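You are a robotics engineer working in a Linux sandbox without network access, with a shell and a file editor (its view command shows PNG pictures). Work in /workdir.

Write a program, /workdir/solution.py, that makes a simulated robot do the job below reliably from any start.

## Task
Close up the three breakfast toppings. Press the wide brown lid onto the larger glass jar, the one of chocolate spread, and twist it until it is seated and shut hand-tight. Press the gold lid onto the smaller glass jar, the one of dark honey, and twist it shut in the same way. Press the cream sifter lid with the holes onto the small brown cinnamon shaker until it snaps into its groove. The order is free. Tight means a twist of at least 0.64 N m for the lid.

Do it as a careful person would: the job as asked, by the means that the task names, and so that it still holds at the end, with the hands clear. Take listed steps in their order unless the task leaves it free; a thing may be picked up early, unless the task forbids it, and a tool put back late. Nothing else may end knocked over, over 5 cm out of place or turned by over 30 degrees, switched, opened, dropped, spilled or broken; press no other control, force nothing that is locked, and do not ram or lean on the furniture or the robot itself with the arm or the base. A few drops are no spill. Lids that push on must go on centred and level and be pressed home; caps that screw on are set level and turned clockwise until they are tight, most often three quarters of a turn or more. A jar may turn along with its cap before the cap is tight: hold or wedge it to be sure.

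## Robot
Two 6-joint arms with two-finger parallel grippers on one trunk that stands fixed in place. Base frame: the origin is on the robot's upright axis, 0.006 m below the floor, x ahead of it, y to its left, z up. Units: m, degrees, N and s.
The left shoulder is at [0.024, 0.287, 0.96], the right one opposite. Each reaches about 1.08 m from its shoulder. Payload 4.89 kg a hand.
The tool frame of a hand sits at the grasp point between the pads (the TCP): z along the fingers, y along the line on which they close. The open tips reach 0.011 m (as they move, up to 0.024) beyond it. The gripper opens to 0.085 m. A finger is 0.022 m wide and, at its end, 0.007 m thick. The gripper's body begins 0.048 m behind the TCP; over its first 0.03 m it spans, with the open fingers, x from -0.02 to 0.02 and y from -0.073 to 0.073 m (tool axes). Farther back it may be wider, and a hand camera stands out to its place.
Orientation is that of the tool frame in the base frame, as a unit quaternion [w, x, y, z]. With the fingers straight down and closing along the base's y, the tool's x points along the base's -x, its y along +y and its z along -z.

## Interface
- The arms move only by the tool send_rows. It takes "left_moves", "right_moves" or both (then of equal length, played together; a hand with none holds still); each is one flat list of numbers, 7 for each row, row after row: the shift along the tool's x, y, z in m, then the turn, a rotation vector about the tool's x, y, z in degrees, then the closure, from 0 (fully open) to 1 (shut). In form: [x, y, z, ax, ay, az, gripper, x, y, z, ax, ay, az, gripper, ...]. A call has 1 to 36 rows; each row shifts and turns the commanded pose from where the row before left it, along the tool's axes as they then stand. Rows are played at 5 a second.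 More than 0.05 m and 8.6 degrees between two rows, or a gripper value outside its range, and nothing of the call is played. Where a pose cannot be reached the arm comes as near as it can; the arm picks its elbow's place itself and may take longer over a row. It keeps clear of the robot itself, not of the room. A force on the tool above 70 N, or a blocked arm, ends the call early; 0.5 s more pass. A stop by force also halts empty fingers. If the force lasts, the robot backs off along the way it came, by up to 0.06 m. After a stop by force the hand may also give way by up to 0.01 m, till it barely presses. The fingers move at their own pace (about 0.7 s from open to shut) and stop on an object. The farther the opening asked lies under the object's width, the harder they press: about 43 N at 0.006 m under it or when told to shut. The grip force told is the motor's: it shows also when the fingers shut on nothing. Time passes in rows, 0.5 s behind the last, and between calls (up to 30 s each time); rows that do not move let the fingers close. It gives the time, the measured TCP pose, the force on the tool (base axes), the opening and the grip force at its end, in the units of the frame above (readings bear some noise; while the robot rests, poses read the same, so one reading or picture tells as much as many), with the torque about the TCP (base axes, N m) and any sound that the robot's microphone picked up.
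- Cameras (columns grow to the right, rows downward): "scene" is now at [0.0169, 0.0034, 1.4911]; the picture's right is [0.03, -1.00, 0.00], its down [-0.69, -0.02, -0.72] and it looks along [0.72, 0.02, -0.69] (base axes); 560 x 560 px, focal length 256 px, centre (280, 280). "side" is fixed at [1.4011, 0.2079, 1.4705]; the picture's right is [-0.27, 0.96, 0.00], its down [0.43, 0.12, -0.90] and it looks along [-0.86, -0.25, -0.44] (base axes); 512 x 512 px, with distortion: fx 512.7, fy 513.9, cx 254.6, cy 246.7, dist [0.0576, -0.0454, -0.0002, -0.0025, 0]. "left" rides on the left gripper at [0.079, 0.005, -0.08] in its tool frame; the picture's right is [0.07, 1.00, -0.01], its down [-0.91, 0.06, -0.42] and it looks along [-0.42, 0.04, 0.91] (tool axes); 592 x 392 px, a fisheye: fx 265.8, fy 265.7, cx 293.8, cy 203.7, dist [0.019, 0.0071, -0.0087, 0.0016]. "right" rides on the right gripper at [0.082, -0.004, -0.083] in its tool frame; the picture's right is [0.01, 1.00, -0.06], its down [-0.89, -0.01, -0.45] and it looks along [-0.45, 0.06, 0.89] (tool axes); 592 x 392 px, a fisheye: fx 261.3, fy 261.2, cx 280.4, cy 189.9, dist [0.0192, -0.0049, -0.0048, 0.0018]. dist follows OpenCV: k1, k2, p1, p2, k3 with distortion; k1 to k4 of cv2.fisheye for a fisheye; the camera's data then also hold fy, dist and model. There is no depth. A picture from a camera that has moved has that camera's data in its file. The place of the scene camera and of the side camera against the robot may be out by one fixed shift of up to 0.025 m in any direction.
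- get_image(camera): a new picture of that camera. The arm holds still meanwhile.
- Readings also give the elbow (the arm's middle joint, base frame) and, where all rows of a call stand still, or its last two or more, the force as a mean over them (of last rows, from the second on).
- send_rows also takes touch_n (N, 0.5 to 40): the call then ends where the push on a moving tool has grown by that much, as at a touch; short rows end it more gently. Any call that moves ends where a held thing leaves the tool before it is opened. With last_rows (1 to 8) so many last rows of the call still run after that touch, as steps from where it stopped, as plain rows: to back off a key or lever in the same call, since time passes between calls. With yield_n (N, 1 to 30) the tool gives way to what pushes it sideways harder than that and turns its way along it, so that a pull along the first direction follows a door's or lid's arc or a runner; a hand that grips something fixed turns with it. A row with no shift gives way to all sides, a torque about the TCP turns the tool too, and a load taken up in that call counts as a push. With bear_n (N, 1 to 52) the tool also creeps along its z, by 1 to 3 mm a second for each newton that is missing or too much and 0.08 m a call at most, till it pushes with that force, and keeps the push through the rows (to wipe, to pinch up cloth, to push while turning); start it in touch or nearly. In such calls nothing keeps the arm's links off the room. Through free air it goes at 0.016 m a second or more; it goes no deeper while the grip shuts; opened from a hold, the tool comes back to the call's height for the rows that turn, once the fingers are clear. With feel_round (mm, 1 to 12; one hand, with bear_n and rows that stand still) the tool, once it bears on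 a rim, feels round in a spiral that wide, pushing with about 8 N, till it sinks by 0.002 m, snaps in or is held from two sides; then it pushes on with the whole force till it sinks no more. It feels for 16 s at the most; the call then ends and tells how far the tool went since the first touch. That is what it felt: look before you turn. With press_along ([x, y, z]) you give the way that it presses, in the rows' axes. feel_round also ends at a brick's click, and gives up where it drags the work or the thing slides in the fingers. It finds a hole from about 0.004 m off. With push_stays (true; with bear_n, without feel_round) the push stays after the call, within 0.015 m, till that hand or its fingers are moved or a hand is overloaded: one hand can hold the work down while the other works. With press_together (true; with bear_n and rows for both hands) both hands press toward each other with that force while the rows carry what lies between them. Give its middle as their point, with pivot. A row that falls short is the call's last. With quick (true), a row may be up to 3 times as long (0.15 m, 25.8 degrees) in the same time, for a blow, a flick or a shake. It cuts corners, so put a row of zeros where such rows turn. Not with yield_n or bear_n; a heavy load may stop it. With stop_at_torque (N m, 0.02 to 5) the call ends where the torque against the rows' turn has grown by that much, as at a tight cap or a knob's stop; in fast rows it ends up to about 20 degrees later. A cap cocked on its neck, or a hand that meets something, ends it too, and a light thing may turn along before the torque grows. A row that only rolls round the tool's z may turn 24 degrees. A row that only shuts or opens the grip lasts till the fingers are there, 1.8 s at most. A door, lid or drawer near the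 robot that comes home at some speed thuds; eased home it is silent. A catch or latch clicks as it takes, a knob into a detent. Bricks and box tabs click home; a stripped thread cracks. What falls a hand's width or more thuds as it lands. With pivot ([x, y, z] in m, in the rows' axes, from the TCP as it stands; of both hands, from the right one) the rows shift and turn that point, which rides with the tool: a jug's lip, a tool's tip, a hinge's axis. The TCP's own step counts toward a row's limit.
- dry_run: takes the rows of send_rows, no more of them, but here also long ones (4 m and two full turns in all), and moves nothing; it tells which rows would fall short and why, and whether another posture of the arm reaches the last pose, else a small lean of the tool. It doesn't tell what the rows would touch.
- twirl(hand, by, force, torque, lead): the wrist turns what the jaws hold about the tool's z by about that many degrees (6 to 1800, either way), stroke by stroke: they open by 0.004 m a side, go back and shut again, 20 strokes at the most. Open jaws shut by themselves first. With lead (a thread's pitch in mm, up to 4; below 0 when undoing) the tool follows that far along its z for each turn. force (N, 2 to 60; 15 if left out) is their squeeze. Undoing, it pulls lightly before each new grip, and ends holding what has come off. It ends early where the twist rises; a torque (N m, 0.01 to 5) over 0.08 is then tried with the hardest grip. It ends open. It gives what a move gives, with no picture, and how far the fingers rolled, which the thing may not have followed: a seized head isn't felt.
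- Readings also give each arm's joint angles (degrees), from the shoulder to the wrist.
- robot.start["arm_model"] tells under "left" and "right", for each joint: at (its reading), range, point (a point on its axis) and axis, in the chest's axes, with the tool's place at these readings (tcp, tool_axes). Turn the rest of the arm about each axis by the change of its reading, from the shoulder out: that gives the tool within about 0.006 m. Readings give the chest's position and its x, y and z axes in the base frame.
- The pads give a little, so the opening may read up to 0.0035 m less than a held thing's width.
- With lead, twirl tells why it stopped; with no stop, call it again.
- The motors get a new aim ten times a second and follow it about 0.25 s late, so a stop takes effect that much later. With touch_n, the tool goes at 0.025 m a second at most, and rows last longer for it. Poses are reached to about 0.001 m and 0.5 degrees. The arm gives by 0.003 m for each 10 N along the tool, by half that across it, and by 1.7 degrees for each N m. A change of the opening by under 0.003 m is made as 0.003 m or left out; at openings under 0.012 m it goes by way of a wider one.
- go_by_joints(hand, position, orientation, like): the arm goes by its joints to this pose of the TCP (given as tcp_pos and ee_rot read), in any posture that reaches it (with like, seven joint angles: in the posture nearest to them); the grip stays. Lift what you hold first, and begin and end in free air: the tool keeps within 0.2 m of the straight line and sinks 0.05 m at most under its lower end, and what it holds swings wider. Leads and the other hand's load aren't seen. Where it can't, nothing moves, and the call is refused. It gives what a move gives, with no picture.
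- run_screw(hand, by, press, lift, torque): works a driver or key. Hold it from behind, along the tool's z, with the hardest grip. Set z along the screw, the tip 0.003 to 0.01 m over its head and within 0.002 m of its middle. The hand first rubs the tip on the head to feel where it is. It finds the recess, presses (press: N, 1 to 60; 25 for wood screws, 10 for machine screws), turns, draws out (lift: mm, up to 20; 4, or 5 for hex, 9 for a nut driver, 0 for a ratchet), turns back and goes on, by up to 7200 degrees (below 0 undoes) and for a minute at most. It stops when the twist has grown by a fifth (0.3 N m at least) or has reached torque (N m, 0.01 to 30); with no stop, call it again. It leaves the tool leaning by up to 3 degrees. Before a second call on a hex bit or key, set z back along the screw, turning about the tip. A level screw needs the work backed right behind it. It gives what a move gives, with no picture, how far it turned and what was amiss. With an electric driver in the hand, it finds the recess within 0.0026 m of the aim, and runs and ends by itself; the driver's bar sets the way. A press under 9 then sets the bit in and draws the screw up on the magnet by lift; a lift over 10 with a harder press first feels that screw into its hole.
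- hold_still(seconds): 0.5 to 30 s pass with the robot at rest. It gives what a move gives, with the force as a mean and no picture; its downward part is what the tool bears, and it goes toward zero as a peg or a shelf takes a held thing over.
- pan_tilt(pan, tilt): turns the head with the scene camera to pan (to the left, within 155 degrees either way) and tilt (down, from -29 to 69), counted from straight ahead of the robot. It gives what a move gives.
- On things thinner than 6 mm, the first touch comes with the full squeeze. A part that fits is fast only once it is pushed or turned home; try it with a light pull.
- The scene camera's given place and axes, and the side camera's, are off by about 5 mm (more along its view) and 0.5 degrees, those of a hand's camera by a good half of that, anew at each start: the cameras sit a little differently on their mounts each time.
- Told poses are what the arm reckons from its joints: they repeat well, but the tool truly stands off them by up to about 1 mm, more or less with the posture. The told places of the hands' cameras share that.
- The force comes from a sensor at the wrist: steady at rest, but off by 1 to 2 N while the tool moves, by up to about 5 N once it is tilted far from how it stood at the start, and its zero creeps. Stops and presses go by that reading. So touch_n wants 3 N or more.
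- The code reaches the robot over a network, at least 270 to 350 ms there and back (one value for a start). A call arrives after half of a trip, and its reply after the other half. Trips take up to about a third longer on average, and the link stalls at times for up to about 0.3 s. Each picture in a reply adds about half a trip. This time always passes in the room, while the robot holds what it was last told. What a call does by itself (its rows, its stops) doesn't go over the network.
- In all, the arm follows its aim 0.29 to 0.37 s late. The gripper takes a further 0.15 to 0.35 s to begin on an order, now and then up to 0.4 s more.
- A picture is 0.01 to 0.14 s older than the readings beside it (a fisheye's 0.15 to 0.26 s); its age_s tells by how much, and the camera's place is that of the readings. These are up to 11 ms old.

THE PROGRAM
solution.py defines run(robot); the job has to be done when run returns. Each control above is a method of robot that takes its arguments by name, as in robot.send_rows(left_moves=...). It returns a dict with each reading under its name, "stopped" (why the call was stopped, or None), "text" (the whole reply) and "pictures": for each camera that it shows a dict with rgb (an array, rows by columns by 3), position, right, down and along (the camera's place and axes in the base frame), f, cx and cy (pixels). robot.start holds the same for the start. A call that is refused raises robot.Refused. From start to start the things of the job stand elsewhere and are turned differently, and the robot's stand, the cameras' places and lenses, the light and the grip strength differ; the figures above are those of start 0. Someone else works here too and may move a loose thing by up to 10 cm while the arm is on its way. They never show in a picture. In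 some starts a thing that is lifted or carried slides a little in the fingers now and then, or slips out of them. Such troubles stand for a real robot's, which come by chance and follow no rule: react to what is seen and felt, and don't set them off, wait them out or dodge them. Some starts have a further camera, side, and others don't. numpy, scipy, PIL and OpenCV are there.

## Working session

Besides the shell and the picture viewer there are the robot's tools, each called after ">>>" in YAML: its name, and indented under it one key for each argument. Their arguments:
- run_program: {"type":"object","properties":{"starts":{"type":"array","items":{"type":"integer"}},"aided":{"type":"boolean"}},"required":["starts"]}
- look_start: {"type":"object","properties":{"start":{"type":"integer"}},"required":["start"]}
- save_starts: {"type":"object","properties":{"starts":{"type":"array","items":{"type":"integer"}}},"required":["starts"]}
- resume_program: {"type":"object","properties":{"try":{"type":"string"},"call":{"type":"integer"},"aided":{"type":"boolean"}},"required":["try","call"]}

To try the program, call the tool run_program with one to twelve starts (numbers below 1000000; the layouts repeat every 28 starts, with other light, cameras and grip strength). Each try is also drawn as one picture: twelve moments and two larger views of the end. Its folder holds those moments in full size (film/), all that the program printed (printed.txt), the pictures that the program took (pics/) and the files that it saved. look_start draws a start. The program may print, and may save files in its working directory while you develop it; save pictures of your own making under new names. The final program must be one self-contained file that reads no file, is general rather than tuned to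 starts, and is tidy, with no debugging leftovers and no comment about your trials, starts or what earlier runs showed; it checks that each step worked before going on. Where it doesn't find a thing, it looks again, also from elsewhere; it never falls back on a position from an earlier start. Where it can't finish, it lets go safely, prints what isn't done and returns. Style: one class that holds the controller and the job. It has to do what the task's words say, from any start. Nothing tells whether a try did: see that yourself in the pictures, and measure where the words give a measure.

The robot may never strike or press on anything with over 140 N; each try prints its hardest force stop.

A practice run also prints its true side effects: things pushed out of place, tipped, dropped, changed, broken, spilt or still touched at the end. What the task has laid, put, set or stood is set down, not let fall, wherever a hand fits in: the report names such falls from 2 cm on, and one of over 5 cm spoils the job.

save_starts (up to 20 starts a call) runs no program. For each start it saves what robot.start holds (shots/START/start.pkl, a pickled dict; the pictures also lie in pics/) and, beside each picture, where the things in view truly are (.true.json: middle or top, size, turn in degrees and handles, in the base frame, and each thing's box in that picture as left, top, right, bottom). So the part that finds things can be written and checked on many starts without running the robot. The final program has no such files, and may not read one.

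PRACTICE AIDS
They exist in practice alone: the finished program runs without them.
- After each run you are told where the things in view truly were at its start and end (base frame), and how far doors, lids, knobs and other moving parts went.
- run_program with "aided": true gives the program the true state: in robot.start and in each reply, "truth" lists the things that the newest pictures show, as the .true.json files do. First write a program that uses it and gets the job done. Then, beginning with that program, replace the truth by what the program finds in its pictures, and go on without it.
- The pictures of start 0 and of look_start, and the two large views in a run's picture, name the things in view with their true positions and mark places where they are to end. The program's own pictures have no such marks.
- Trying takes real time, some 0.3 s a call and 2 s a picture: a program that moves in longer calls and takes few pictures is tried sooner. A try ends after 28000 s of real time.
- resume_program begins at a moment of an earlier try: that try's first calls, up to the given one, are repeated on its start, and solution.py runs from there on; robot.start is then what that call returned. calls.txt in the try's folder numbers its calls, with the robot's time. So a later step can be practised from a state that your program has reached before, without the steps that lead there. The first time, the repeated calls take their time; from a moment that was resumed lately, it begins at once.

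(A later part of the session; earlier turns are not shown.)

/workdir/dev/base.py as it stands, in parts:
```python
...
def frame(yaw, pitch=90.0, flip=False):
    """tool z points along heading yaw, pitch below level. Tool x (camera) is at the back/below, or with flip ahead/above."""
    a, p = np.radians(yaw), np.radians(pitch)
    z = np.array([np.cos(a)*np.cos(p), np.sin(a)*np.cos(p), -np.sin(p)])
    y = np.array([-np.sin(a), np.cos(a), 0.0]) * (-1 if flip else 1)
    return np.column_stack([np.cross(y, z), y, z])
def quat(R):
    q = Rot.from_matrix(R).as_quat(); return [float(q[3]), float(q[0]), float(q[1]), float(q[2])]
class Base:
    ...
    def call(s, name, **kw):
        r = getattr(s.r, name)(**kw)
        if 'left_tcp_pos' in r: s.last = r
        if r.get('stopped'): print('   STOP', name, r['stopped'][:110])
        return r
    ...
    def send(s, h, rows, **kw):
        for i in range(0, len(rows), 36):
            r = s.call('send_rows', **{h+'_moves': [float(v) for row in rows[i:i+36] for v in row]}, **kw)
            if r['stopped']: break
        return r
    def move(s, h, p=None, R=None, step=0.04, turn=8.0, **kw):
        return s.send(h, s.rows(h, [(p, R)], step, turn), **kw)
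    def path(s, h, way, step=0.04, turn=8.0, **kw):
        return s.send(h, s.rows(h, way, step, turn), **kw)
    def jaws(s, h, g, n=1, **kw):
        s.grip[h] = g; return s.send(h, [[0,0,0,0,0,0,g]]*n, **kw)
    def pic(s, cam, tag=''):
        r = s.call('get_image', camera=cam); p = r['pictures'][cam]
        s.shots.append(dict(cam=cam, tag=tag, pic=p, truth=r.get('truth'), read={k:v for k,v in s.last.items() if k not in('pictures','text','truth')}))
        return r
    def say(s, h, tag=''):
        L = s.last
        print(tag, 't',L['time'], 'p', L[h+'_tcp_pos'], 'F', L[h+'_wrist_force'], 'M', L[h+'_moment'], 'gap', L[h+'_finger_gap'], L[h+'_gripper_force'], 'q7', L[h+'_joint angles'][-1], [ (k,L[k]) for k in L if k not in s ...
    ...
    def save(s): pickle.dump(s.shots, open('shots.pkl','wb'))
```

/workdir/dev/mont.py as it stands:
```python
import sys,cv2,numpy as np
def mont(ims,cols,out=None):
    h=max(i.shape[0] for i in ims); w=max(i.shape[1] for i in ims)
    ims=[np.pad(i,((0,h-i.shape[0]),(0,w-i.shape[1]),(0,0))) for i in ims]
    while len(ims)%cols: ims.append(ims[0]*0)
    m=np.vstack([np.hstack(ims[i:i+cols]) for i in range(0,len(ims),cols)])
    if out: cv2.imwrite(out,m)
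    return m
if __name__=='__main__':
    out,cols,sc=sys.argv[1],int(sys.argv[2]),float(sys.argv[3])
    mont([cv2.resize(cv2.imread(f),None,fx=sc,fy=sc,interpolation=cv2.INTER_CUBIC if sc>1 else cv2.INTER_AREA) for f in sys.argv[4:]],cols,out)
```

```bash
cd /workdir; head -11 runs/004_start1/printed.txt | cut -c1-200; python3 - <<'E'
import cv2,sys,pickle,numpy as np
sys.path.insert(0,'dev')
from mont import mont
from base import *
S=pickle.load(open('runs/004_start1/shots.pkl','rb'))
def proj(p,X):
    d=X-p['position']; c=np.stack([d@p['right'],d@p['down'],d@p['along']],-1)
    r=np.hypot(c[...,0],c[...,1])+1e-12; th=np.arctan2(r,c[...,2]); k=p['dist']
    td=th*(1+k[0]*th**2+k[1]*th**4+k[2]*th**6+k[3]*th**8)
    return np.stack([p['cx']+p['f']*td*c[...,0]/r,p['cy']+p['fy']*td*c[...,1]/r],-1)
ims=[]
for s in S[:4]:
    P=np.array(s['read']['left_tcp_pos'])
    u,v=np.meshgrid(np.arange(-0.14,0.14,0.0005),np.arange(0.22,-0.04,-0.0005))
    X=np.stack([P[0]+u,P[1]+0*u,P[2]+v],-1); m=proj(s['pic'],X).astype('f4')
    im=cv2.remap(s['pic']['rgb'][...,::-1],m,None,cv2.INTER_CUBIC); im=(255*(im/255.)**0.6).astype('u1')
    for g in np.arange(-0.14,0.14,0.02): cv2.line(im,(int(round((g+.14)*2000)),0),(int(round((g+.14)*2000)),999),(0,255,255) if abs(g)<1e-6 else (0,160,0),1)
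    for g in np.arange(-0.04,0.22,0.02): cv2.line(im,(0,int(round((.22-g)*2000))),(999,int(round((.22-g)*2000))),(0,255,255) if abs(g)<1e-6 else (0,160,0),1)
    ims.append(im)
print([(i,s['cam']) for i,s in enumerate(S)])
ims+=[S[5]['pic']['rgb'][...,::-1],S[-1]['pic']['rgb'][...,::-1]]
mont(ims,3,'out/a.png')
E
```

```text
 t 34.4 p [0.5677, 0.2089, 0.9383] F [0.0, 0.5, 0.9] M [-0.05, 0.02, 0.02] gap 0.0852 0.1 q7 62.3 []
 t 36.3 p [0.5674, 0.209, 0.9381] F [0.1, 0.2, 0.4] M [-0.02, 0.02, 0.01] gap 0.0764 0.1 q7 62.3 []
   STOP send_rows stopped in row 13 (left hand): the force on the tool changed by as much as was asked; the commanded pose now l
touch z0=0.914 t 39.8 p [0.567, 0.2079, 0.9286] F [-0.2, 0.4, 0.9] M [-0.04, -0.01, 0.01] gap 0.0764 0.2 q7 62.4 []
 t 40.9 p [0.5667, 0.208, 0.9354] F [0.3, 0.8, -0.3] M [-0.11, 0.05, 0.0] gap 0.0764 0.1 q7 62.2 []
grip t 42.9 p [0.567, 0.2081, 0.9371] F [0.2, 0.5, 3.0] M [-0.12, 0.0, -0.01] gap 0.0653 0.6 q7 62.1 []
   STOP send_rows stopped in row 3 (left hand): the held thing left the tool; the commanded pose is now the measured one
grip t 45.4 p [0.5669, 0.2078, 0.9385] F [-0.6, 0.8, 5.2] M [-0.07, 0.05, -0.06] gap 0.0607 6.8 q7 62.2 []
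grip t 47.3 p [0.5673, 0.2076, 0.9387] F [-0.2, 0.0, 5.4] M [-0.09, -0.01, -0.03] gap 0.0607 71.3 q7 62.2 []
grip t 48.9 p [0.5673, 0.2076, 0.9387] F [0.5, -1.0, 5.3] M [0.13, 0.12, -0.01] gap 0.0607 71.2 q7 62.2 []
 t 50.7 p [0.5666, 0.209, 1.0018] F [0.1, 0.2, -0.4] M [-0.02, -0.01, -0.02] gap 0.0607 71.8 q7 62.1 []
[(0, 'right'), (1, 'right'), (2, 'right'), (3, 'right'), (4, 'left'), (5, 'left'), (6, 'left'), (7, 'left'), (8, 'right'), (9, 'left'), (10, 'left'), (11, 'left'), (12, 'left'), (13, 'left')]
```

View /workdir/out/a.png

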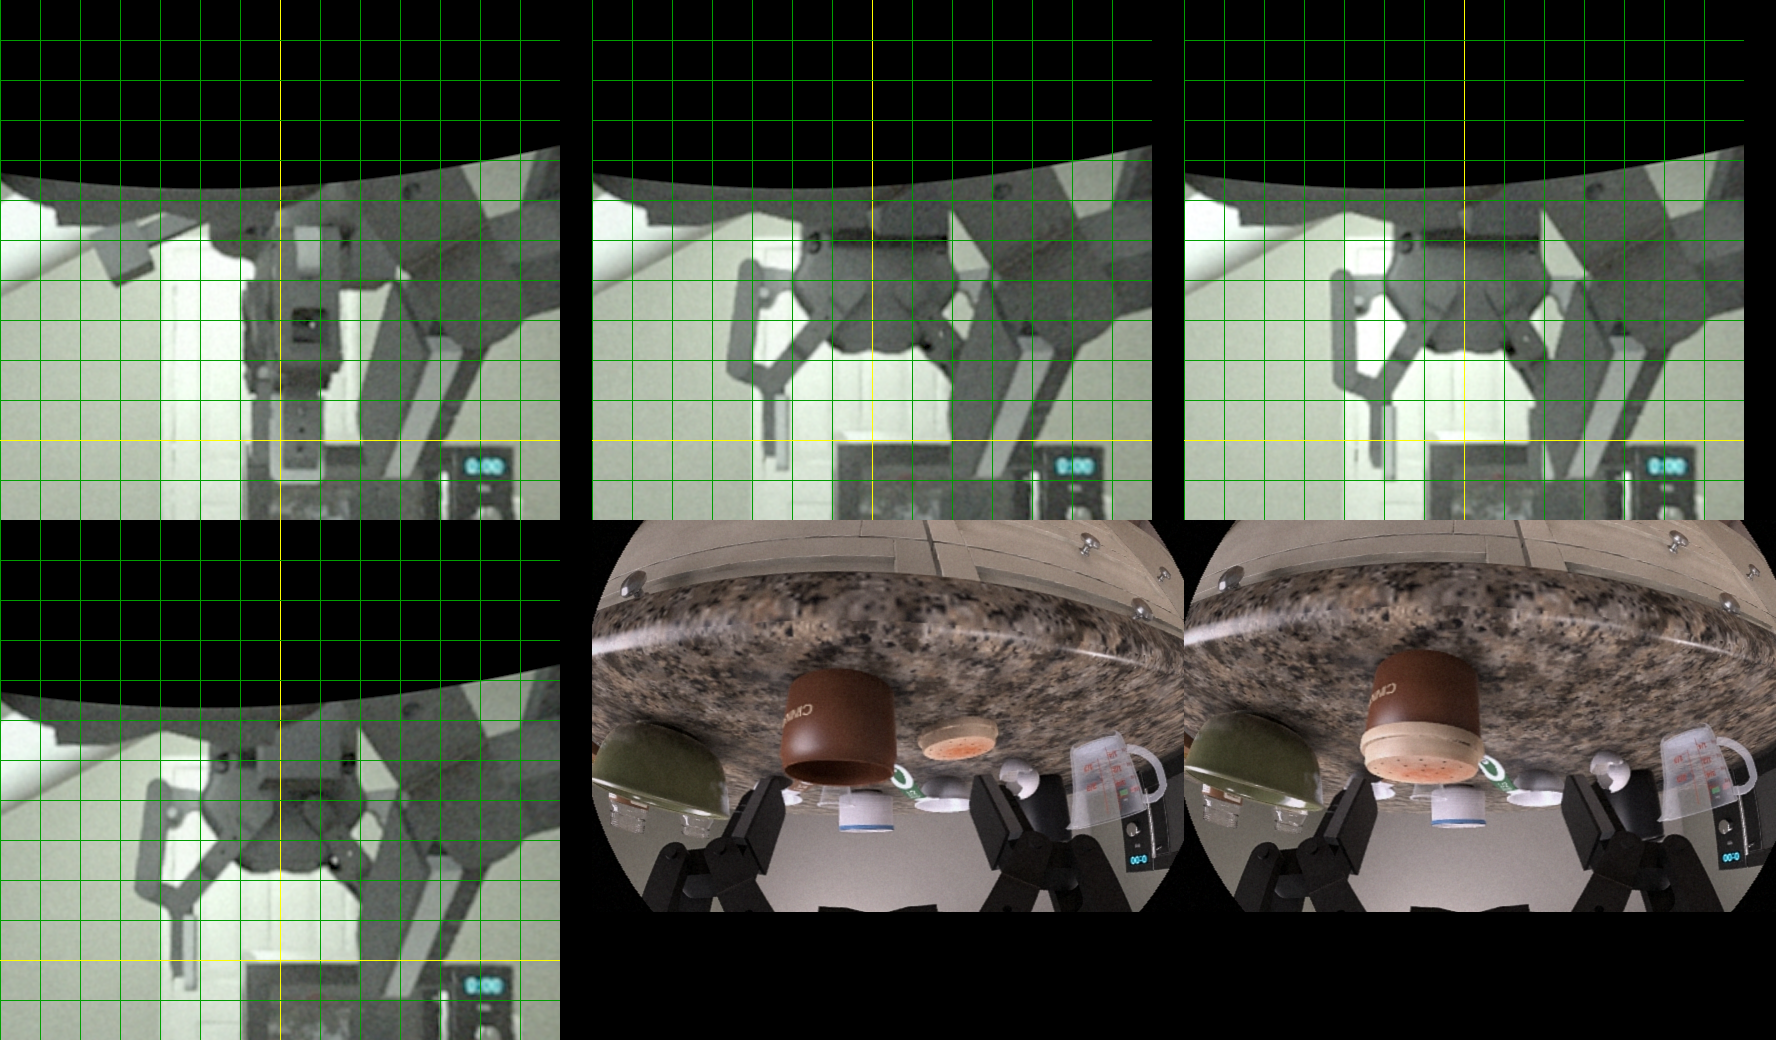

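```bash
cd /workdir; cat > dev/e4.py <<'E'
def run(robot):
    s = Base(robot)
    s.call('go_by_joints', hand='left', position=[0.55,0.25,1.2], orientation=quat(frame(-40,17,True)), like=[6,4,0,87,-22,-58,-13])
    h='right'
    def tr(c='right'): print('    ',[(t['name'],t['centre'],t['yaw'],t['tilt']) for t in s.pic(c)['truth'] if 'jar' in t['name'] or t['name']=='lid'])
    for name,size,H,W,Y in (('choc spread jar',0.074,0.02,(0.80,-0.17),0),('honey jar',0.06,0.014,(0.66,-0.2),60)):
        s.move(h,[0.65,-0.25,1.16],frame(0)); T = s.pic(h)['truth']
        lid=[t for t in T if t['name']=='lid' and abs(t['size'][0]-size)<0.004][0]; jar=[t for t in T if t['name']==name][0]
        z0,zt=jar['foot_top_z']; x,y,_=jar['centre']
        R=frame(20,60)
        s.move(h,[x,y,zt+0.07],R); s.pic(h); s.move(h,[x,y,zt+0.006],R,step=0.015); s.say(h); s.pic(h); s.jaws(h,1,2); s.say(h,'neck'); tr()
        s.move(h,[x,y,zt+0.016],R,step=0.005); s.say(h,'lift'); tr()
        if size<0.07: s.move(h,[x,y,zt+0.04],R,step=0.005);  s.move(h,[0.67,-0.05,zt+0.04],R,step=0.015); s.move(h,[*W,zt+0.04],R,step=0.015)
        s.move(h,[*W,zt+0.016],R,step=0.015); s.say(h,'carry'); tr()
        s.move(h,[*W,zt],R,step=0.0015,touch_n=4); s.say(h,'down'); s.jaws(h,0,2); s.move(h,[*W,z0+0.16],R); tr()
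        x,y,_ = lid['centre']
        s.move(h,[x,y,z0+0.16],frame(Y)); s.move(h,[x,y,z0+0.023],frame(Y)); s.jaws(h,1,2); s.say(h,'grip')
        s.move(h,[x,y,z0+0.16])
        x,y=W
        s.move(h,[x+0.08,y,z0+0.15],frame(0)) if size<0.07 else s.move(h,[x,y-0.08,z0+0.15],frame(-90))
        jar=[t for t in s.pic(h)['truth'] if t['name']==name][0]; x,y,_=jar['centre']
        s.path(h,[([x,y,z0+0.16],frame(30)),([x,y,z0+0.16],frame(170))]); s.move(h,[x,y,zt+0.028],frame(170)); s.say(h); s.pic(h)
        s.move(h,[x,y,zt],step=0.0015,touch_n=4); s.say(h,'touch')
        for i in range(5):
            r=s.send(h,[[0,0,0,0,0,10,1]]*6,bear_n=8,stop_at_torque=0.5); s.say(h,'turn %d'%(60*(i+1)))
        s.jaws(h,1,4,bear_n=1); s.jaws(h,0,2); s.say(h,'open'); tr()
        zg=zt+0.004-H+0.022
        A=-45; RL=frame(A,17,True); u=RL[:,2]; G=np.array([x,y,z0+0.052])-0.003*u
        s.path(h,[([x,y,zg+0.01],frame(-40)),([x,y,zg+0.01],frame(50)),([x,y,zg],frame(A+180+20))])
        s.path('left',[(G-0.07*u+[0,0,0.1]-0.06*u,RL),(G-0.07*u,RL)],step=0.025); s.say('left'); s.pic('left')
        s.move('left',G,RL,step=0.01); s.say('left','at jar'); s.pic('left'); s.jaws('left',1,2); s.say('left','hold'); tr('left'); s.pic('side'); s.pic('scene')
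        for k in range(5):
            s.jaws(h,1,3); s.say(h,'regrip'); m0=s.last['right_moment'][2]
            for i in range(8):
                r=s.send(h,[[0,0,0,0,0,2.5,1]]*2,bear_n=5); s.say(h,'turn %d'%(5*(i+1))); print('        left',s.last['left_wrist_force'],s.last['left_moment'])
                if s.last['right_moment'][2]>1.5: break
            done=s.last['right_moment'][2]>1.5
            tr()
            if done: s.send(h,[[0,0,0,0,0,-2.5,1]]*2); s.say(h,'unwind')
            s.jaws(h,0,2)
            if done: break
            s.move(h,[x,y,zg],frame(A+180+20))
        s.pic('left'); s.jaws('left',0,2); s.path('left',[(G-0.07*u,RL),(G-0.13*u+[0,0,0.1],RL),([0.55,0.25,1.2],RL)],step=0.025)
        s.move(h,[x,y,z0+0.2]); tr()
        s.move(h,[x,y,z0+0.2],frame(80))
    s.pic('side'); s.save()
E
cat dev/base.py dev/e4.py > solution.py; sed -i 's/A+180+20/A+180+20/' solution.py
```

```text
(no output)
```

>>> run_program:
  starts: [0]
  aided: true

```text
start 0: the program ran to its end; ended at 308 s after 170 calls; force stops 0; side effects: honey tipped; spilled 105 ml or g; honey was pushed out of place; something was spilt; picture: runs/005_start0/film.png
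truly, at the start (base frame, m): cinnamon shaker middle [0.513, 0.22, 0.939], turned 12.0 degrees; choc spread jar middle [0.908, -0.032, 0.971], turned 110.0 degrees; honey jar middle [0.774, 0.035, 0.964], turned -3.0 degrees; breakfast bowl middle [0.515, 0.046, 0.949], turned 36.0 degrees; sifter lid middle [0.497, 0.317, 0.923], turned -3.0 degrees; quarter-cup measure middle [0.635, 0.198, 0.927], turned 129.0 degrees; glass measuring jug middle [0.502, 0.475, 0.963], turned 1.0 degrees; eggshell middle [0.639, 0.373, 0.929], turned 24.0 degrees; small plastic cup middle [0.731, 0.202, 0.934], turned -16.0 degrees; half-cup measure middle [0.7, 0.308, 0.932], turned -150.0 degrees; spoon middle [0.618, -0.064, 0.924], turned 13.0 degrees
truly, at the end (base frame, m): cinnamon shaker middle [0.513, 0.22, 0.939], turned 12.0 degrees; choc spread jar middle [0.836, -0.13, 0.971], turned 49.0 degrees; honey jar middle [0.806, 0.007, 0.95], turned 117.0 degrees; lid middle [0.871, -0.019, 0.923], turned -46.0 degrees; spoon middle [0.618, -0.064, 0.924], turned 13.0 degrees; small plastic cup middle [0.731, 0.202, 0.934], turned -16.0 degrees; blue-rimmed ramekin middle [0.812, 0.245, 0.947], turned 35.0 degrees; quarter-cup measure middle [0.624, 0.211, 0.927], turned 128.0 degrees; sifter lid middle [0.497, 0.317, 0.923], turned -3.0 degrees; pantry cupboard drawer middle [0.707, 0.005, 0.783], slid to 0.0 (shut 0.0, open 0.445); breakfast bowl middle [0.515, 0.046, 0.949], turned 36.0 degrees; lid middle [0.806, -0.239, 0.926], turned 97.0 degrees; eggshell middle [0.639, 0.373, 0.929], turned 24.0 degrees; half-cup measure middle [0.7, 0.308, 0.932], turned -150.0 degrees; glass measuring jug middle [0.502, 0.475, 0.963], turned 1.0 degrees; eggshell middle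 [0.668, 0.437, 0.937], turned 1.0 degrees
truly, parts that move: pantry cupboard drawer slides from 0 (shut) to 445 (open) mm: 0 at the start, 0 to 0 on the way, 0 at the end
 q7 -107.8 []
        left [-3.4, -5.8, 1.2] [0.22, -0.17, 0.5]
turn 30 t 269.6 p [0.7865, 0.0228, 1.0047] F [3.2, 3.7, 4.2] M [0.01, -0.02, 0.04] gap 0.0 34.9 q7 -102.9 []
        left [-4.5, -6.4, 1.3] [0.23, -0.19, 0.51]
turn 35 t 270.9 p [0.7866, 0.023, 1.0047] F [3.3, 3.0, 4.3] M [0.06, -0.02, 0.04] gap 0.0 34.6 q7 -98.1 []
        left [-4.8, -6.2, 1.0] [0.22, -0.18, 0.52]
turn 40 t 272.3 p [0.786, 0.0229, 1.0046] F [2.0, 2.6, 3.9] M [0.06, 0.07, 0.04] gap 0.0 33.0 q7 -92.7 []
        left [-4.3, -5.9, 1.0] [0.25, -0.15, 0.48]
     [('choc spread jar', [0.836, -0.13, 0.971], 49.0, 0), ('honey jar', [0.805, 0.006, 0.95], 118.0, 91), ('lid', [0.871, -0.019, 0.923], -46.0, 180), ('lid', [0.806, -0.239, 0.926], 97.0, 180)]
regrip t 280.5 p [0.786, 0.0224, 1.0099] F [-0.1, 0.3, 0.5] M [-0.03, -0.02, 0.0] gap 0.0 25.7 q7 -132.8 []
turn 5 t 281.8 p [0.7857, 0.0222, 1.0059] F [0.1, 0.6, 0.6] M [-0.06, 0.01, 0.0] gap 0.0 25.6 q7 -127.6 []
        left [-2.6, -2.7, 1.6] [0.2, -0.12, 0.49]
turn 10 t 283.2 p [0.7857, 0.0225, 1.005] F [0.2, 0.7, 4.1] M [0.01, -0.08, 0.03] gap 0.0 25.8 q7 -122.6 []
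        left [-2.7, -3.3, 1.0] [0.2, -0.17, 0.49]
turn 15 t 284.6 p [0.7858, 0.0228, 1.0048] F [1.2, 2.5, 4.1] M [0.0, 0.04, 0.03] gap 0.0 25.5 q7 -117.8 []
        left [-3.4, -4.6, 1.0] [0.22, -0.15, 0.49]
turn 20 t 285.9 p [0.786, 0.0232, 1.0049] F [1.9, 2.7, 4.6] M [0.01, 0.03, 0.05] gap 0.0 25.4 q7 -112.8 []
        left [-3.5, -4.7, 1.2] [0.2, -0.17, 0.44]
turn 25 t 287.3 p [0.7862, 0.0234, 1.0047] F [2.0, 2.8, 6.3] M [0.08, 0.04, 0.03] gap 0.0 25.5 q7 -107.8 []
        left [-3.6, -5.4, 1.2] [0.23, -0.15, 0.45]
turn 30 t 288.6 p [0.7868, 0.0234, 1.0046] F [2.2, 3.1, 6.0] M [0.0, 0.02, 0.05] gap 0.0 25.3 q7 -103.2 []
        left [-3.9, -5.5, 0.9] [0.21, -0.17, 0.45]
turn 35 t 290.0 p [0.7865, 0.0235, 1.0044] F [2.5, 3.3, 5.9] M [0.05, 0.02, 0.05] gap 0.0 33.2 q7 -97.7 []
        left [-4.1, -5.7, 1.0] [0.21, -0.18, 0.43]
turn 40 t 291.3 p [0.7864, 0.0236, 1.0044] F [2.6, 3.4, 5.1] M [-0.03, -0.07, 0.06] gap 0.0 33.4 q7 -92.6 []
        left [-4.4, -5.6, 1.2] [0.19, -0.14, 0.41]
     [('choc spread jar', [0.836, -0.13, 0.971], 49.0, 0), ('honey jar', [0.805, 0.006, 0.95], 117.0, 91), ('lid', [0.871, -0.019, 0.923], -46.0, 180), ('lid', [0.806, -0.239, 0.926], 97.0, 180)]
     [('choc spread jar', [0.836, -0.13, 0.971], 49.0, 0), ('honey jar', [0.806, 0.007, 0.95], 117.0, 91), ('lid', [0.871, -0.019, 0.923], -46.0, 180), ('lid', [0.806, -0.239, 0.926], 97.0, 180)]
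```

```bash
cd /workdir; cut -c1-260 runs/005_start0/printed.txt | sed 's/ \[\]$//; s/choc spread jar/choc/' | awk '/^        left/{printf " %s\n",$0; next} /^turn [0-9] |^turn [1-4][05] /{printf "%s",$0; next} {print}' | sed 's/  */ /g'
```

```text
 t 11.8 p [0.9091, -0.0324, 1.0319] F [0.5, 0.4, -0.1] M [-0.03, 0.03, 0.01] gap 0.0851 0.0 q7 -3.5
neck t 14.7 p [0.9088, -0.0323, 1.0321] F [0.2, 1.3, 0.2] M [-0.15, -0.06, -0.07] gap 0.0673 42.6 q7 -3.5
 [('choc', [0.908, -0.032, 0.971], 110.0, 0), ('honey jar', [0.774, 0.035, 0.964], -3.0, 0), ('lid', [0.764, -0.308, 0.923], -1.0, 0), ('lid', [0.661, -0.237, 0.926], 0.0, 0)]
lift t 16.7 p [0.9086, -0.0322, 1.0408] F [0.7, 0.9, -4.4] M [-0.07, 0.03, -0.03] gap 0.0673 42.5 q7 -3.4
 [('choc', [0.906, -0.032, 0.98], 110.0, 0), ('honey jar', [0.774, 0.035, 0.964], -3.0, 0), ('lid', [0.764, -0.308, 0.923], -1.0, 0), ('lid', [0.661, -0.237, 0.926], 0.0, 0)]
 STOP send_rows stopped in row 9 (right hand): the held thing left the tool; the commanded pose is now the measured one
carry t 20.1 p [0.8327, -0.127, 1.0518] F [0.5, 0.5, 0.6] M [-0.05, 0.05, -0.02] gap 0.0 29.7 q7 -8.6
 [('choc', [0.851, -0.152, 0.971], 110.0, 0), ('honey jar', [0.774, 0.035, 0.964], -3.0, 0), ('lid', [0.764, -0.308, 0.923], -1.0, 0), ('lid', [0.661, -0.237, 0.926], 0.0, 0)]
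 STOP send_rows stopped in row 5 (right hand): the force on the tool changed by as much as was asked; the commanded pose now l
down t 22.3 p [0.8318, -0.1284, 1.0517] F [-0.3, -0.4, 2.4] M [0.0, -0.05, 0.01] gap 0.0 32.4 q7 -8.7
 [('choc', [0.841, -0.132, 0.971], 110.0, 0), ('honey jar', [0.774, 0.035, 0.964], -3.0, 0), ('lid', [0.764, -0.308, 0.923], -1.0, 0), ('lid', [0.661, -0.237, 0.926], 0.0, 0)]
grip t 33.1 p [0.6595, -0.2369, 0.9385] F [0.2, 0.0, 0.2] M [-0.01, 0.03, 0.02] gap 0.0729 43.1 q7 4.4
 t 47.6 p [0.8409, -0.1323, 1.0536] F [0.8, -0.2, 0.6] M [0.04, 0.1, 0.03] gap 0.0723 42.6 q7 -159.0
 STOP send_rows stopped in row 11 (right hand): the force on the tool changed by as much as was asked; the commanded pose now 
touch t 51.0 p [0.841, -0.1321, 1.0441] F [-0.2, 0.4, 0.4] M [-0.02, -0.04, 0.03] gap 0.0723 42.5 q7 -159.0
turn 60 t 53.1 p [0.8413, -0.1332, 1.0443] F [0.7, -0.3, 8.0] M [-0.23, 0.09, 0.05] gap 0.0723 42.3 q7 -99.1
turn 120 t 55.3 p [0.8404, -0.1325, 1.0441] F [0.2, -0.6, 9.3] M [-0.2, 0.18, 0.04] gap 0.0723 42.4 q7 -39.1
turn 180 t 57.8 p [0.8411, -0.1323, 1.0442] F [-0.2, -1.0, 7.6] M [0.1, 0.26, 0.03] gap 0.0723 41.8 q7 20.9
turn 240 t 59.9 p [0.8407, -0.1325, 1.044] F [-0.1, -0.9, 8.2] M [0.3, 0.14, 0.05] gap 0.0723 42.4 q7 80.7
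turn 300 t 62.3 p [0.8413, -0.132, 1.044] F [-0.8, 0.4, 7.2] M [0.05, -0.17, 0.01] gap 0.0723 42.0 q7 140.9
open t 65.8 p [0.8408, -0.1331, 1.0443] F [0.7, -0.2, 0.4] M [0.02, 0.09, 0.01] gap 0.0851 0.1 q7 141.0
 [('choc', [0.853, -0.078, 0.971], 27.0, 0), ('honey jar', [0.774, 0.035, 0.964], -3.0, 0), ('lid', [0.806, -0.239, 0.926], 97.0, 180), ('lid', [0.764, -0.308, 0.923], -1.0, 0)]
 t 81.0 p [0.7914, -0.0825, 0.9995] F [-2.3, -4.0, 22.0] M [2.14, -0.02, 0.48] gap 0.0851 0.1 q7 -10.9
at jar t 84.0 p [0.8389, -0.1314, 0.9609] F [-2.3, -2.4, 0.1] M [0.13, -0.06, 0.48] gap 0.0851 0.1 q7 -4.5
hold t 87.0 p [0.8388, -0.1312, 0.9613] F [-2.4, -3.1, 1.9] M [0.04, -0.23, 0.54] gap 0.0775 42.7 q7 -4.6
 [('choc', [0.836, -0.13, 0.971], 49.0, 0), ('honey jar', [0.779, 0.036, 0.951], 34.0, 90), ('lid', [0.806, -0.239, 0.926], 97.0, 180), ('lid', [0.764, -0.308, 0.923], -1.0, 0)]
regrip t 91.2 p [0.8409, -0.1317, 1.0328] F [0.3, -2.4, 2.1] M [-0.3, -0.06, 0.01] gap 0.0653 43.1 q7 -143.9
turn 5 t 92.6 p [0.8406, -0.1317, 1.0328] F [-2.6, -5.4, 5.3] M [-0.06, 0.04, 1.54] gap 0.0653 42.5 q7 -141.4 left [0.7, 1.6, 3.6] [-0.13, -0.12, -1.04]
 [('choc', [0.836, -0.129, 0.971], 47.0, 0), ('honey jar', [0.779, 0.036, 0.951], 34.0, 90), ('lid', [0.806, -0.239, 0.926], 97.0, 180), ('lid', [0.764, -0.308, 0.923], -1.0, 0)]
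unwind t 94.4 p [0.8411, -0.1315, 1.0328] F [1.0, -3.7, 4.9] M [0.03, 0.15, -0.14] gap 0.0653 43.0 q7 -143.9
 [('choc', [0.836, -0.13, 0.971], 49.0, 0), ('honey jar', [0.779, 0.036, 0.951], 34.0, 90), ('lid', [0.806, -0.239, 0.926], 97.0, 180), ('lid', [0.764, -0.308, 0.923], -1.0, 0)]
 t 118.9 p [0.7794, 0.036, 1.0063] F [0.9, 0.5, 0.6] M [-0.06, 0.12, 0.01] gap 0.0851 0.1 q7 3.3
neck t 121.9 p [0.7789, 0.0357, 1.0096] F [0.7, 1.6, 5.9] M [-0.09, 0.03, -0.04] gap 0.0 32.7 q7 3.3
 [('choc', [0.836, -0.13, 0.971], 49.0, 0), ('honey jar', [0.786, 0.024, 0.95], 35.0, 91), ('lid', [0.806, -0.239, 0.926], 97.0, 180), ('lid', [0.764, -0.308, 0.923], -1.0, 0)]
 STOP send_rows stopped in row 2 (right hand): the held thing left the tool; the commanded pose is now the measured one
lift t 123.7 p [0.7796, 0.0356, 1.0122] F [0.0, 0.9, 0.1] M [-0.1, -0.01, -0.06] gap 0.0 30.3 q7 3.3
 [('choc', [0.836, -0.13, 0.971], 49.0, 0), ('honey jar', [0.786, 0.023, 0.95], 35.0, 91), ('lid', [0.806, -0.239, 0.926], 97.0, 180), ('lid', [0.764, -0.308, 0.923], -1.0, 0)]
carry t 133.8 p [0.6602, -0.2, 1.0159] F [1.0, 0.7, 0.8] M [-0.08, 0.15, 0.01] gap 0.0 31.2 q7 -12.9
 [('choc', [0.836, -0.13, 0.971], 49.0, 0), ('honey jar', [0.786, 0.023, 0.95], 35.0, 91), ('lid', [0.764, -0.308, 0.923], -1.0, 0), ('lid', [0.806, -0.239, 0.926], 97.0, 180)]
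down t 137.4 p [0.6601, -0.2001, 1.0014] F [0.9, 0.1, 0.5] M [-0.01, 0.1, 0.03] gap 0.0 31.2 q7 -12.9
 [('choc', [0.836, -0.13, 0.971], 49.0, 0), ('honey jar', [0.786, 0.023, 0.95], 35.0, 91), ('lid', [0.764, -0.308, 0.923], -1.0, 0), ('lid', [0.806, -0.239, 0.926], 97.0, 180)]
grip t 148.9 p [0.7641, -0.3079, 0.9348] F [-4.0, 0.3, 23.1] M [0.33, 0.35, -0.06] gap 0.0591 41.1 q7 -61.8
 t 160.7 p [0.7864, 0.0231, 1.028] F [0.4, 0.2, 0.2] M [-0.04, 0.04, 0.02] gap 0.0591 40.9 q7 -147.5
 STOP send_rows stopped in row 19 (right hand): the force on the tool changed by as much as was asked; the commanded pose now 
touch t 166.0 p [0.7861, 0.0231, 1.0028] F [0.4, -0.4, 1.9] M [0.05, 0.08, 0.01] gap 0.0591 40.8 q7 -147.5
turn 60 t 168.2 p [0.7866, 0.0232, 1.0027] F [0.5, 0.4, 7.6] M [0.18, 0.06, 0.03] gap 0.0591 41.5 q7 -87.8
turn 120 t 170.3 p [0.7867, 0.0236, 1.0026] F [0.3, -0.2, 8.0] M [0.06, -0.11, 0.03] gap 0.0591 41.8 q7 -27.7
turn 180 t 172.5 p [0.7865, 0.0233, 1.0024] F [0.4, 0.1, 7.2] M [-0.13, -0.07, 0.06] gap 0.0591 41.6 q7 32.5
turn 240 t 174.6 p [0.7858, 0.0229, 1.0025] F [1.0, -0.6, 7.5] M [0.07, 0.22, 0.02] gap 0.0591 41.4 q7 92.4
turn 300 t 176.8 p [0.7854, 0.023, 1.0025] F [0.8, 0.4, 8.0] M [-0.13, 0.22, 0.04] gap 0.0591 41.7 q7 152.3
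open t 180.5 p [0.7859, 0.0231, 1.0025] F [0.4, 0.6, 0.5] M [-0.08, 0.05, 0.02] gap 0.0851 0.0 q7 152.4
 [('choc', [0.836, -0.13, 0.971], 49.0, 0), ('honey jar', [0.774, 0.038, 0.95], 138.0, 91), ('lid', [0.871, -0.019, 0.923], -46.0, 180), ('lid', [0.806, -0.239, 0.926], 97.0, 180)]
 t 194.7 p [0.7367, 0.0715, 0.9744] F [-2.2, -2.6, 0.2] M [0.16, -0.02, 0.48] gap 0.0851 0.1 q7 -13.2
at jar t 197.5 p [0.7835, 0.0253, 0.9534] F [-2.6, -2.4, 1.0] M [0.16, -0.07, 0.5] gap 0.0851 0.1 q7 -12.0
hold t 199.7 p [0.7835, 0.0253, 0.9535] F [-2.5, -2.5, 0.9] M [0.18, -0.04, 0.46] gap 0.0851 43.4 q7 -12.0
 [('choc', [0.836, -0.13, 0.971], 49.0, 0), ('honey jar', [0.804, 0.008, 0.95], 118.0, 91), ('lid', [0.871, -0.019, 0.923], -46.0, 180), ('lid', [0.806, -0.239, 0.926], 97.0, 180)]
regrip t 203.6 p [0.7861, 0.0233, 1.0121] F [0.1, 0.6, 1.3] M [-0.11, 0.0, 0.0] gap 0.0 34.3 q7 -132.8
turn 5 t 204.9 p [0.786, 0.0232, 1.01] F [0.3, 0.3, 1.2] M [-0.04, 0.05, 0.01] gap 0.0 34.8 q7 -127.9 left [-2.6, -2.8, 1.0] [0.18, -0.03, 0.51]
turn 10 t 206.3 p [0.7861, 0.0232, 1.0086] F [0.4, 0.5, 0.9] M [-0.07, 0.06, 0.02] gap 0.0 34.4 q7 -123.0 left [-2.7, -2.6, 0.7] [0.16, -0.08, 0.5]
turn 15 t 207.6 p [0.7859, 0.0232, 1.0058] F [0.7, 0.2, 2.6] M [0.01, 0.06, 0.03] gap 0.0 35.2 q7 -118.0 left [-2.6, -2.6, 0.7] [0.15, -0.08, 0.48]
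turn 20 t 209.0 p [0.786, 0.0236, 1.0053] F [0.5, 0.6, 4.4] M [0.04, -0.07, 0.04] gap 0.0 34.9 q7 -113.0 left [-3.0, -3.4, 0.5] [0.16, -0.08, 0.49]
turn 25 t 210.3 p [0.7864, 0.0237, 1.0052] F [2.0, 1.2, 4.0] M [-0.07, -0.02, 0.04] gap 0.0 34.2 q7 -108.0 left [-4.7, -3.7, 0.4] [0.16, -0.04, 0.45]
turn 30 t 211.9 p [0.7862, 0.0237, 1.005] F [1.1, 1.5, 4.2] M [0.0, -0.05, 0.02] gap 0.0 34.7 q7 -102.7 left [-3.8, -4.4, 0.2] [0.17, -0.07, 0.48]
turn 35 t 213.3 p [0.7867, 0.0238, 1.005] F [1.5, 1.7, 6.5] M [-0.07, 0.04, 0.05] gap 0.0 32.9 q7 -97.7 left [-3.8, -4.6, 0.3] [0.16, -0.08, 0.44]
turn 40 t 214.6 p [0.7859, 0.0236, 1.0049] F [1.8, 2.8, 3.8] M [0.0, 0.0, 0.04] gap 0.0 32.7 q7 -92.7 left [-4.5, -4.9, 0.5] [0.22, -0.06, 0.45]
 [('choc', [0.836, -0.13, 0.971], 49.0, 0), ('honey jar', [0.804, 0.007, 0.95], 118.0, 91), ('lid', [0.871, -0.019, 0.923], -46.0, 180), ('lid', [0.806, -0.239, 0.926], 97.0, 180)]
regrip t 222.4 p [0.7863, 0.0226, 1.0093] F [0.1, 0.7, 0.5] M [-0.11, 0.0, 0.0] gap 0.0 33.8 q7 -132.7
turn 5 t 223.7 p [0.7864, 0.0228, 1.0056] F [0.7, 0.9, 1.8] M [-0.13, 0.11, 0.01] gap 0.0 33.8 q7 -127.8 left [-2.7, -2.8, 0.9] [0.22, -0.13, 0.52]
turn 10 t 225.1 p [0.7864, 0.0231, 1.0048] F [0.6, 1.3, 3.2] M [-0.11, 0.04, 0.02] gap 0.0 34.1 q7 -122.9 left [-2.9, -3.3, 0.4] [0.2, -0.15, 0.51]
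turn 15 t 226.7 p [0.7866, 0.0232, 1.0047] F [0.6, 2.1, 4.2] M [0.01, -0.01, 0.04] gap 0.0 33.5 q7 -117.8 left [-3.3, -4.8, 0.4] [0.2, -0.14, 0.45]
turn 20 t 228.0 p [0.7869, 0.0236, 1.0048] F [1.7, 2.9, 4.6] M [0.03, 0.0, 0.05] gap 0.0 33.6 q7 -112.9 left [-3.8, -5.8, 0.9] [0.23, -0.1, 0.47]
turn 25 t 229.4 p [0.7867, 0.0237, 1.0047] F [1.7, 2.8, 5.6] M [0.1, 0.03, 0.06] gap 0.0 34.0 q7 -107.9 left [-3.1, -5.8, 0.4] [0.24, -0.12, 0.47]
turn 30 t 230.7 p [0.7866, 0.0237, 1.0047] F [2.8, 2.7, 6.0] M [0.09, -0.05, 0.06] gap 0.0 34.0 q7 -103.0 left [-4.3, -6.1, 0.6] [0.21, -0.16, 0.47]
turn 35 t 232.1 p [0.7862, 0.0235, 1.0047] F [2.1, 3.1, 3.7] M [-0.06, 0.0, 0.04] gap 0.0 33.6 q7 -97.9 left [-4.1, -5.7, 0.6] [0.24, -0.14, 0.44]
turn 40 t 233.5 p [0.787, 0.0239, 1.0045] F [2.6, 3.2, 5.3] M [0.04, 0.06, 0.06] gap 0.0 32.8 q7 -92.7 left [-4.1, -5.7, 0.9] [0.21, -0.13, 0.45]
 [('choc', [0.836, -0.13, 0.971], 49.0, 0), ('honey jar', [0.804, 0.006, 0.95], 118.0, 91), ('lid', [0.871, -0.019, 0.923], -46.0, 180), ('lid', [0.806, -0.239, 0.926], 97.0, 180)]
regrip t 241.6 p [0.7859, 0.0221, 1.0097] F [0.2, -0.2, 0.4] M [0.02, 0.02, 0.0] gap 0.0 32.5 q7 -132.8
turn 5 t 243.0 p [0.7857, 0.0221, 1.0056] F [0.1, 0.4, 1.1] M [-0.05, 0.02, 0.01] gap 0.0 32.6 q7 -128.0 left [-2.6, -3.0, 1.2] [0.2, -0.12, 0.51]
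turn 10 t 244.4 p [0.7858, 0.0224, 1.005] F [1.0, 2.1, 4.0] M [0.02, 0.04, 0.04] gap 0.0 32.4 q7 -122.8 left [-2.8, -4.2, 0.9] [0.24, -0.12, 0.45]
turn 15 t 245.8 p [0.7862, 0.0227, 1.0049] F [1.9, 2.7, 4.5] M [0.06, 0.05, 0.05] gap 0.0 32.4 q7 -117.8 left [-3.0, -5.3, 0.7] [0.25, -0.12, 0.44]
turn 20 t 247.1 p [0.7863, 0.0227, 1.005] F [2.8, 3.3, 4.9] M [0.01, -0.09, 0.07] gap 0.0 32.1 q7 -112.7 left [-4.5, -5.7, 1.4] [0.2, -0.16, 0.47]
turn 25 t 248.6 p [0.786, 0.0227, 1.0049] F [1.5, 2.4, 6.0] M [0.08, 0.05, 0.04] gap 0.0 32.5 q7 -107.8 left [-4.1, -6.1, 1.1] [0.22, -0.16, 0.45]
turn 30 t 249.9 p [0.7862, 0.0228, 1.0049] F [0.9, 2.9, 5.6] M [0.02, -0.06, 0.04] gap 0.0 32.3 q7 -102.7 left [-4.2, -6.1, 0.9] [0.24, -0.15, 0.44]
turn 35 t 251.4 p [0.7862, 0.0229, 1.0048] F [1.6, 2.9, 5.6] M [0.07, 0.06, 0.03] gap 0.0 32.9 q7 -98.0 left [-4.1, -6.0, 0.9] [0.25, -0.14, 0.48]
turn 40 t 252.8 p [0.7858, 0.0228, 1.0047] F [2.4, 2.8, 6.0] M [0.08, -0.03, 0.04] gap 0.0 33.1 q7 -92.6 left [-4.6, -6.0, 0.9] [0.18, -0.18, 0.5]
 [('choc', [0.836, -0.13, 0.971], 49.0, 0), ('honey jar', [0.805, 0.006, 0.95], 118.0, 91), ('lid', [0.871, -0.019, 0.923], -46.0, 180), ('lid', [0.806, -0.239, 0.926], 97.0, 180)]
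regrip t 261.2 p [0.7858, 0.0221, 1.0095] F [0.5, -0.5, 0.4] M [0.07, 0.07, -0.01] gap 0.0 34.5 q7 -132.7
turn 5 t 262.6 p [0.7857, 0.0219, 1.0065] F [0.3, 0.5, 1.1] M [-0.07, 0.03, 0.0] gap 0.0 35.0 q7 -127.7 left [-2.5, -2.9, 1.4] [0.2, -0.11, 0.51]
turn 10 t 263.9 p [0.7859, 0.0221, 1.0052] F [0.4, 0.4, 3.1] M [0.03, -0.02, 0.03] gap 0.0 34.8 q7 -122.8 left [-2.7, -3.3, 0.9] [0.19, -0.16, 0.51]
turn 15 t 265.3 p [0.7861, 0.0228, 1.0048] F [0.6, 0.8, 4.9] M [-0.03, -0.01, 0.01] gap 0.0 34.6 q7 -117.7 left [-3.4, -3.6, 1.4] [0.23, -0.14, 0.51]
turn 20 t 266.7 p [0.7863, 0.0226, 1.0048] F [1.5, 3.2, 4.3] M [-0.07, 0.02, 0.05] gap 0.0 34.6 q7 -112.8 left [-3.3, -5.3, 0.8] [0.2, -0.12, 0.51]
turn 25 t 268.2 p [0.7865, 0.0228, 1.0048] F [1.5, 2.4, 4.8] M [0.02, 0.07, 0.04] gap 0.0 34.2 q7 -107.8 left [-3.4, -5.8, 1.2] [0.22, -0.17, 0.5]
turn 30 t 269.6 p [0.7865, 0.0228, 1.0047] F [3.2, 3.7, 4.2] M [0.01, -0.02, 0.04] gap 0.0 34.9 q7 -102.9 left [-4.5, -6.4, 1.3] [0.23, -0.19, 0.51]
turn 35 t 270.9 p [0.7866, 0.023, 1.0047] F [3.3, 3.0, 4.3] M [0.06, -0.02, 0.04] gap 0.0 34.6 q7 -98.1 left [-4.8, -6.2, 1.0] [0.22, -0.18, 0.52]
turn 40 t 272.3 p [0.786, 0.0229, 1.0046] F [2.0, 2.6, 3.9] M [0.06, 0.07, 0.04] gap 0.0 33.0 q7 -92.7 left [-4.3, -5.9, 1.0] [0.25, -0.15, 0.48]
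 [('choc', [0.836, -0.13, 0.971], 49.0, 0), ('honey jar', [0.805, 0.006, 0.95], 118.0, 91), ('lid', [0.871, -0.019, 0.923], -46.0, 180), ('lid', [0.806, -0.239, 0.926], 97.0, 180)]
regrip t 280.5 p [0.786, 0.0224, 1.0099] F [-0.1, 0.3, 0.5] M [-0.03, -0.02, 0.0] gap 0.0 25.7 q7 -132.8
turn 5 t 281.8 p [0.7857, 0.0222, 1.0059] F [0.1, 0.6, 0.6] M [-0.06, 0.01, 0.0] gap 0.0 25.6 q7 -127.6 left [-2.6, -2.7, 1.6] [0.2, -0.12, 0.49]
turn 10 t 283.2 p [0.7857, 0.0225, 1.005] F [0.2, 0.7, 4.1] M [0.01, -0.08, 0.03] gap 0.0 25.8 q7 -122.6 left [-2.7, -3.3, 1.0] [0.2, -0.17, 0.49]
turn 15 t 284.6 p [0.7858, 0.0228, 1.0048] F [1.2, 2.5, 4.1] M [0.0, 0.04, 0.03] gap 0.0 25.5 q7 -117.8 left [-3.4, -4.6, 1.0] [0.22, -0.15, 0.49]
turn 20 t 285.9 p [0.786, 0.0232, 1.0049] F [1.9, 2.7, 4.6] M [0.01, 0.03, 0.05] gap 0.0 25.4 q7 -112.8 left [-3.5, -4.7, 1.2] [0.2, -0.17, 0.44]
turn 25 t 287.3 p [0.7862, 0.0234, 1.0047] F [2.0, 2.8, 6.3] M [0.08, 0.04, 0.03] gap 0.0 25.5 q7 -107.8 left [-3.6, -5.4, 1.2] [0.23, -0.15, 0.45]
turn 30 t 288.6 p [0.7868, 0.0234, 1.0046] F [2.2, 3.1, 6.0] M [0.0, 0.02, 0.05] gap 0.0 25.3 q7 -103.2 left [-3.9, -5.5, 0.9] [0.21, -0.17, 0.45]
turn 35 t 290.0 p [0.7865, 0.0235, 1.0044] F [2.5, 3.3, 5.9] M [0.05, 0.02, 0.05] gap 0.0 33.2 q7 -97.7 left [-4.1, -5.7, 1.0] [0.21, -0.18, 0.43]
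turn 40 t 291.3 p [0.7864, 0.0236, 1.0044] F [2.6, 3.4, 5.1] M [-0.03, -0.07, 0.06] gap 0.0 33.4 q7 -92.6 left [-4.4, -5.6, 1.2] [0.19, -0.14, 0.41]
 [('choc', [0.836, -0.13, 0.971], 49.0, 0), ('honey jar', [0.805, 0.006, 0.95], 117.0, 91), ('lid', [0.871, -0.019, 0.923], -46.0, 180), ('lid', [0.806, -0.239, 0.926], 97.0, 180)]
 [('choc', [0.836, -0.13, 0.971], 49.0, 0), ('honey jar', [0.806, 0.007, 0.95], 117.0, 91), ('lid', [0.871, -0.019, 0.923], -46.0, 180), ('lid', [0.806, -0.239, 0.926], 97.0, 180)]
```

```bash
cd /workdir; ls runs; ls runs/005_start0/pics/*.png | xargs -n1 basename | head -24 | tr '\n' ' '; ls -l --time-style=full-iso runs/005_start0/pics/*.png | awk '{print $7,$9}' | sed 's/\..* .*\// /' | tr '\n' ';'; python3 - <<'E'
import cv2,sys,pickle,numpy as np
sys.path.insert(0,'dev')
from mont import mont
S=pickle.load(open('runs/005_start0/shots.pkl','rb'))
mont([cv2.resize(s['pic']['rgb'][...,::-1],(444,294) if s['cam'] in('left','right') else (294,294),interpolation=cv2.INTER_AREA) for s in S[1:17]],4,'out/a.png')
E
```

```text
002_start0
003_start1
004_start1
005_start0
000_left.png 000_right.png 000_scene.png 000_side.png 004_right.png 006_right.png 009_right.png 011_right.png 013_right.png 016_right.png 021_right.png 029_right.png 033_right.png 045_right.png 051_left.png 053_left.png 056_left.png 057_side.png 058_scene.png 061_right.png 065_left.png 070_right.png 074_right.png 076_right.png 00:00:00 000_left.png;00:00:00 000_right.png;00:00:00 000_scene.png;00:00:00 000_side.png;00:00:00 004_right.png;00:00:00 006_right.png;00:00:00 009_right.png;00:00:00 011_right.png;00:00:00 013_right.png;00:00:00 016_right.png;00:00:00 021_right.png;00:00:00 029_right.png;00:00:00 033_right.png;00:00:00 045_right.png;00:00:00 051_left.png;00:00:00 053_left.png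;00:00:00 056_left.png;00:00:00 057_side.png;00:00:00 058_scene.png;00:00:00 061_right.png;00:00:00 065_left.png;00:00:00 070_right.png;00:00:00 074_right.png;00:00:00 076_right.png;00:00:00 078_right.png;00:00:00 081_right.png;00:00:00 083_right.png;00:00:00 089_right.png;00:00:00 094_right.png;00:00:00 101_right.png;00:00:00 105_right.png;00:00:00 116_right.png;00:00:00 121_left.png;00:00:00 123_left.png;00:00:00 126_left.png;00:00:00 127_side.png;00:00:00 128_scene.png;00:00:00 139_right.png;00:00:00 152_right.png;00:00:00 166_right.png;00:00:00 179_right.png;00:00:00 192_right.png;00:00:00 196_left.png;00:00:00 200_right.png;00:00:00 202_side.png;xargs: basename: terminated by signal 13
```

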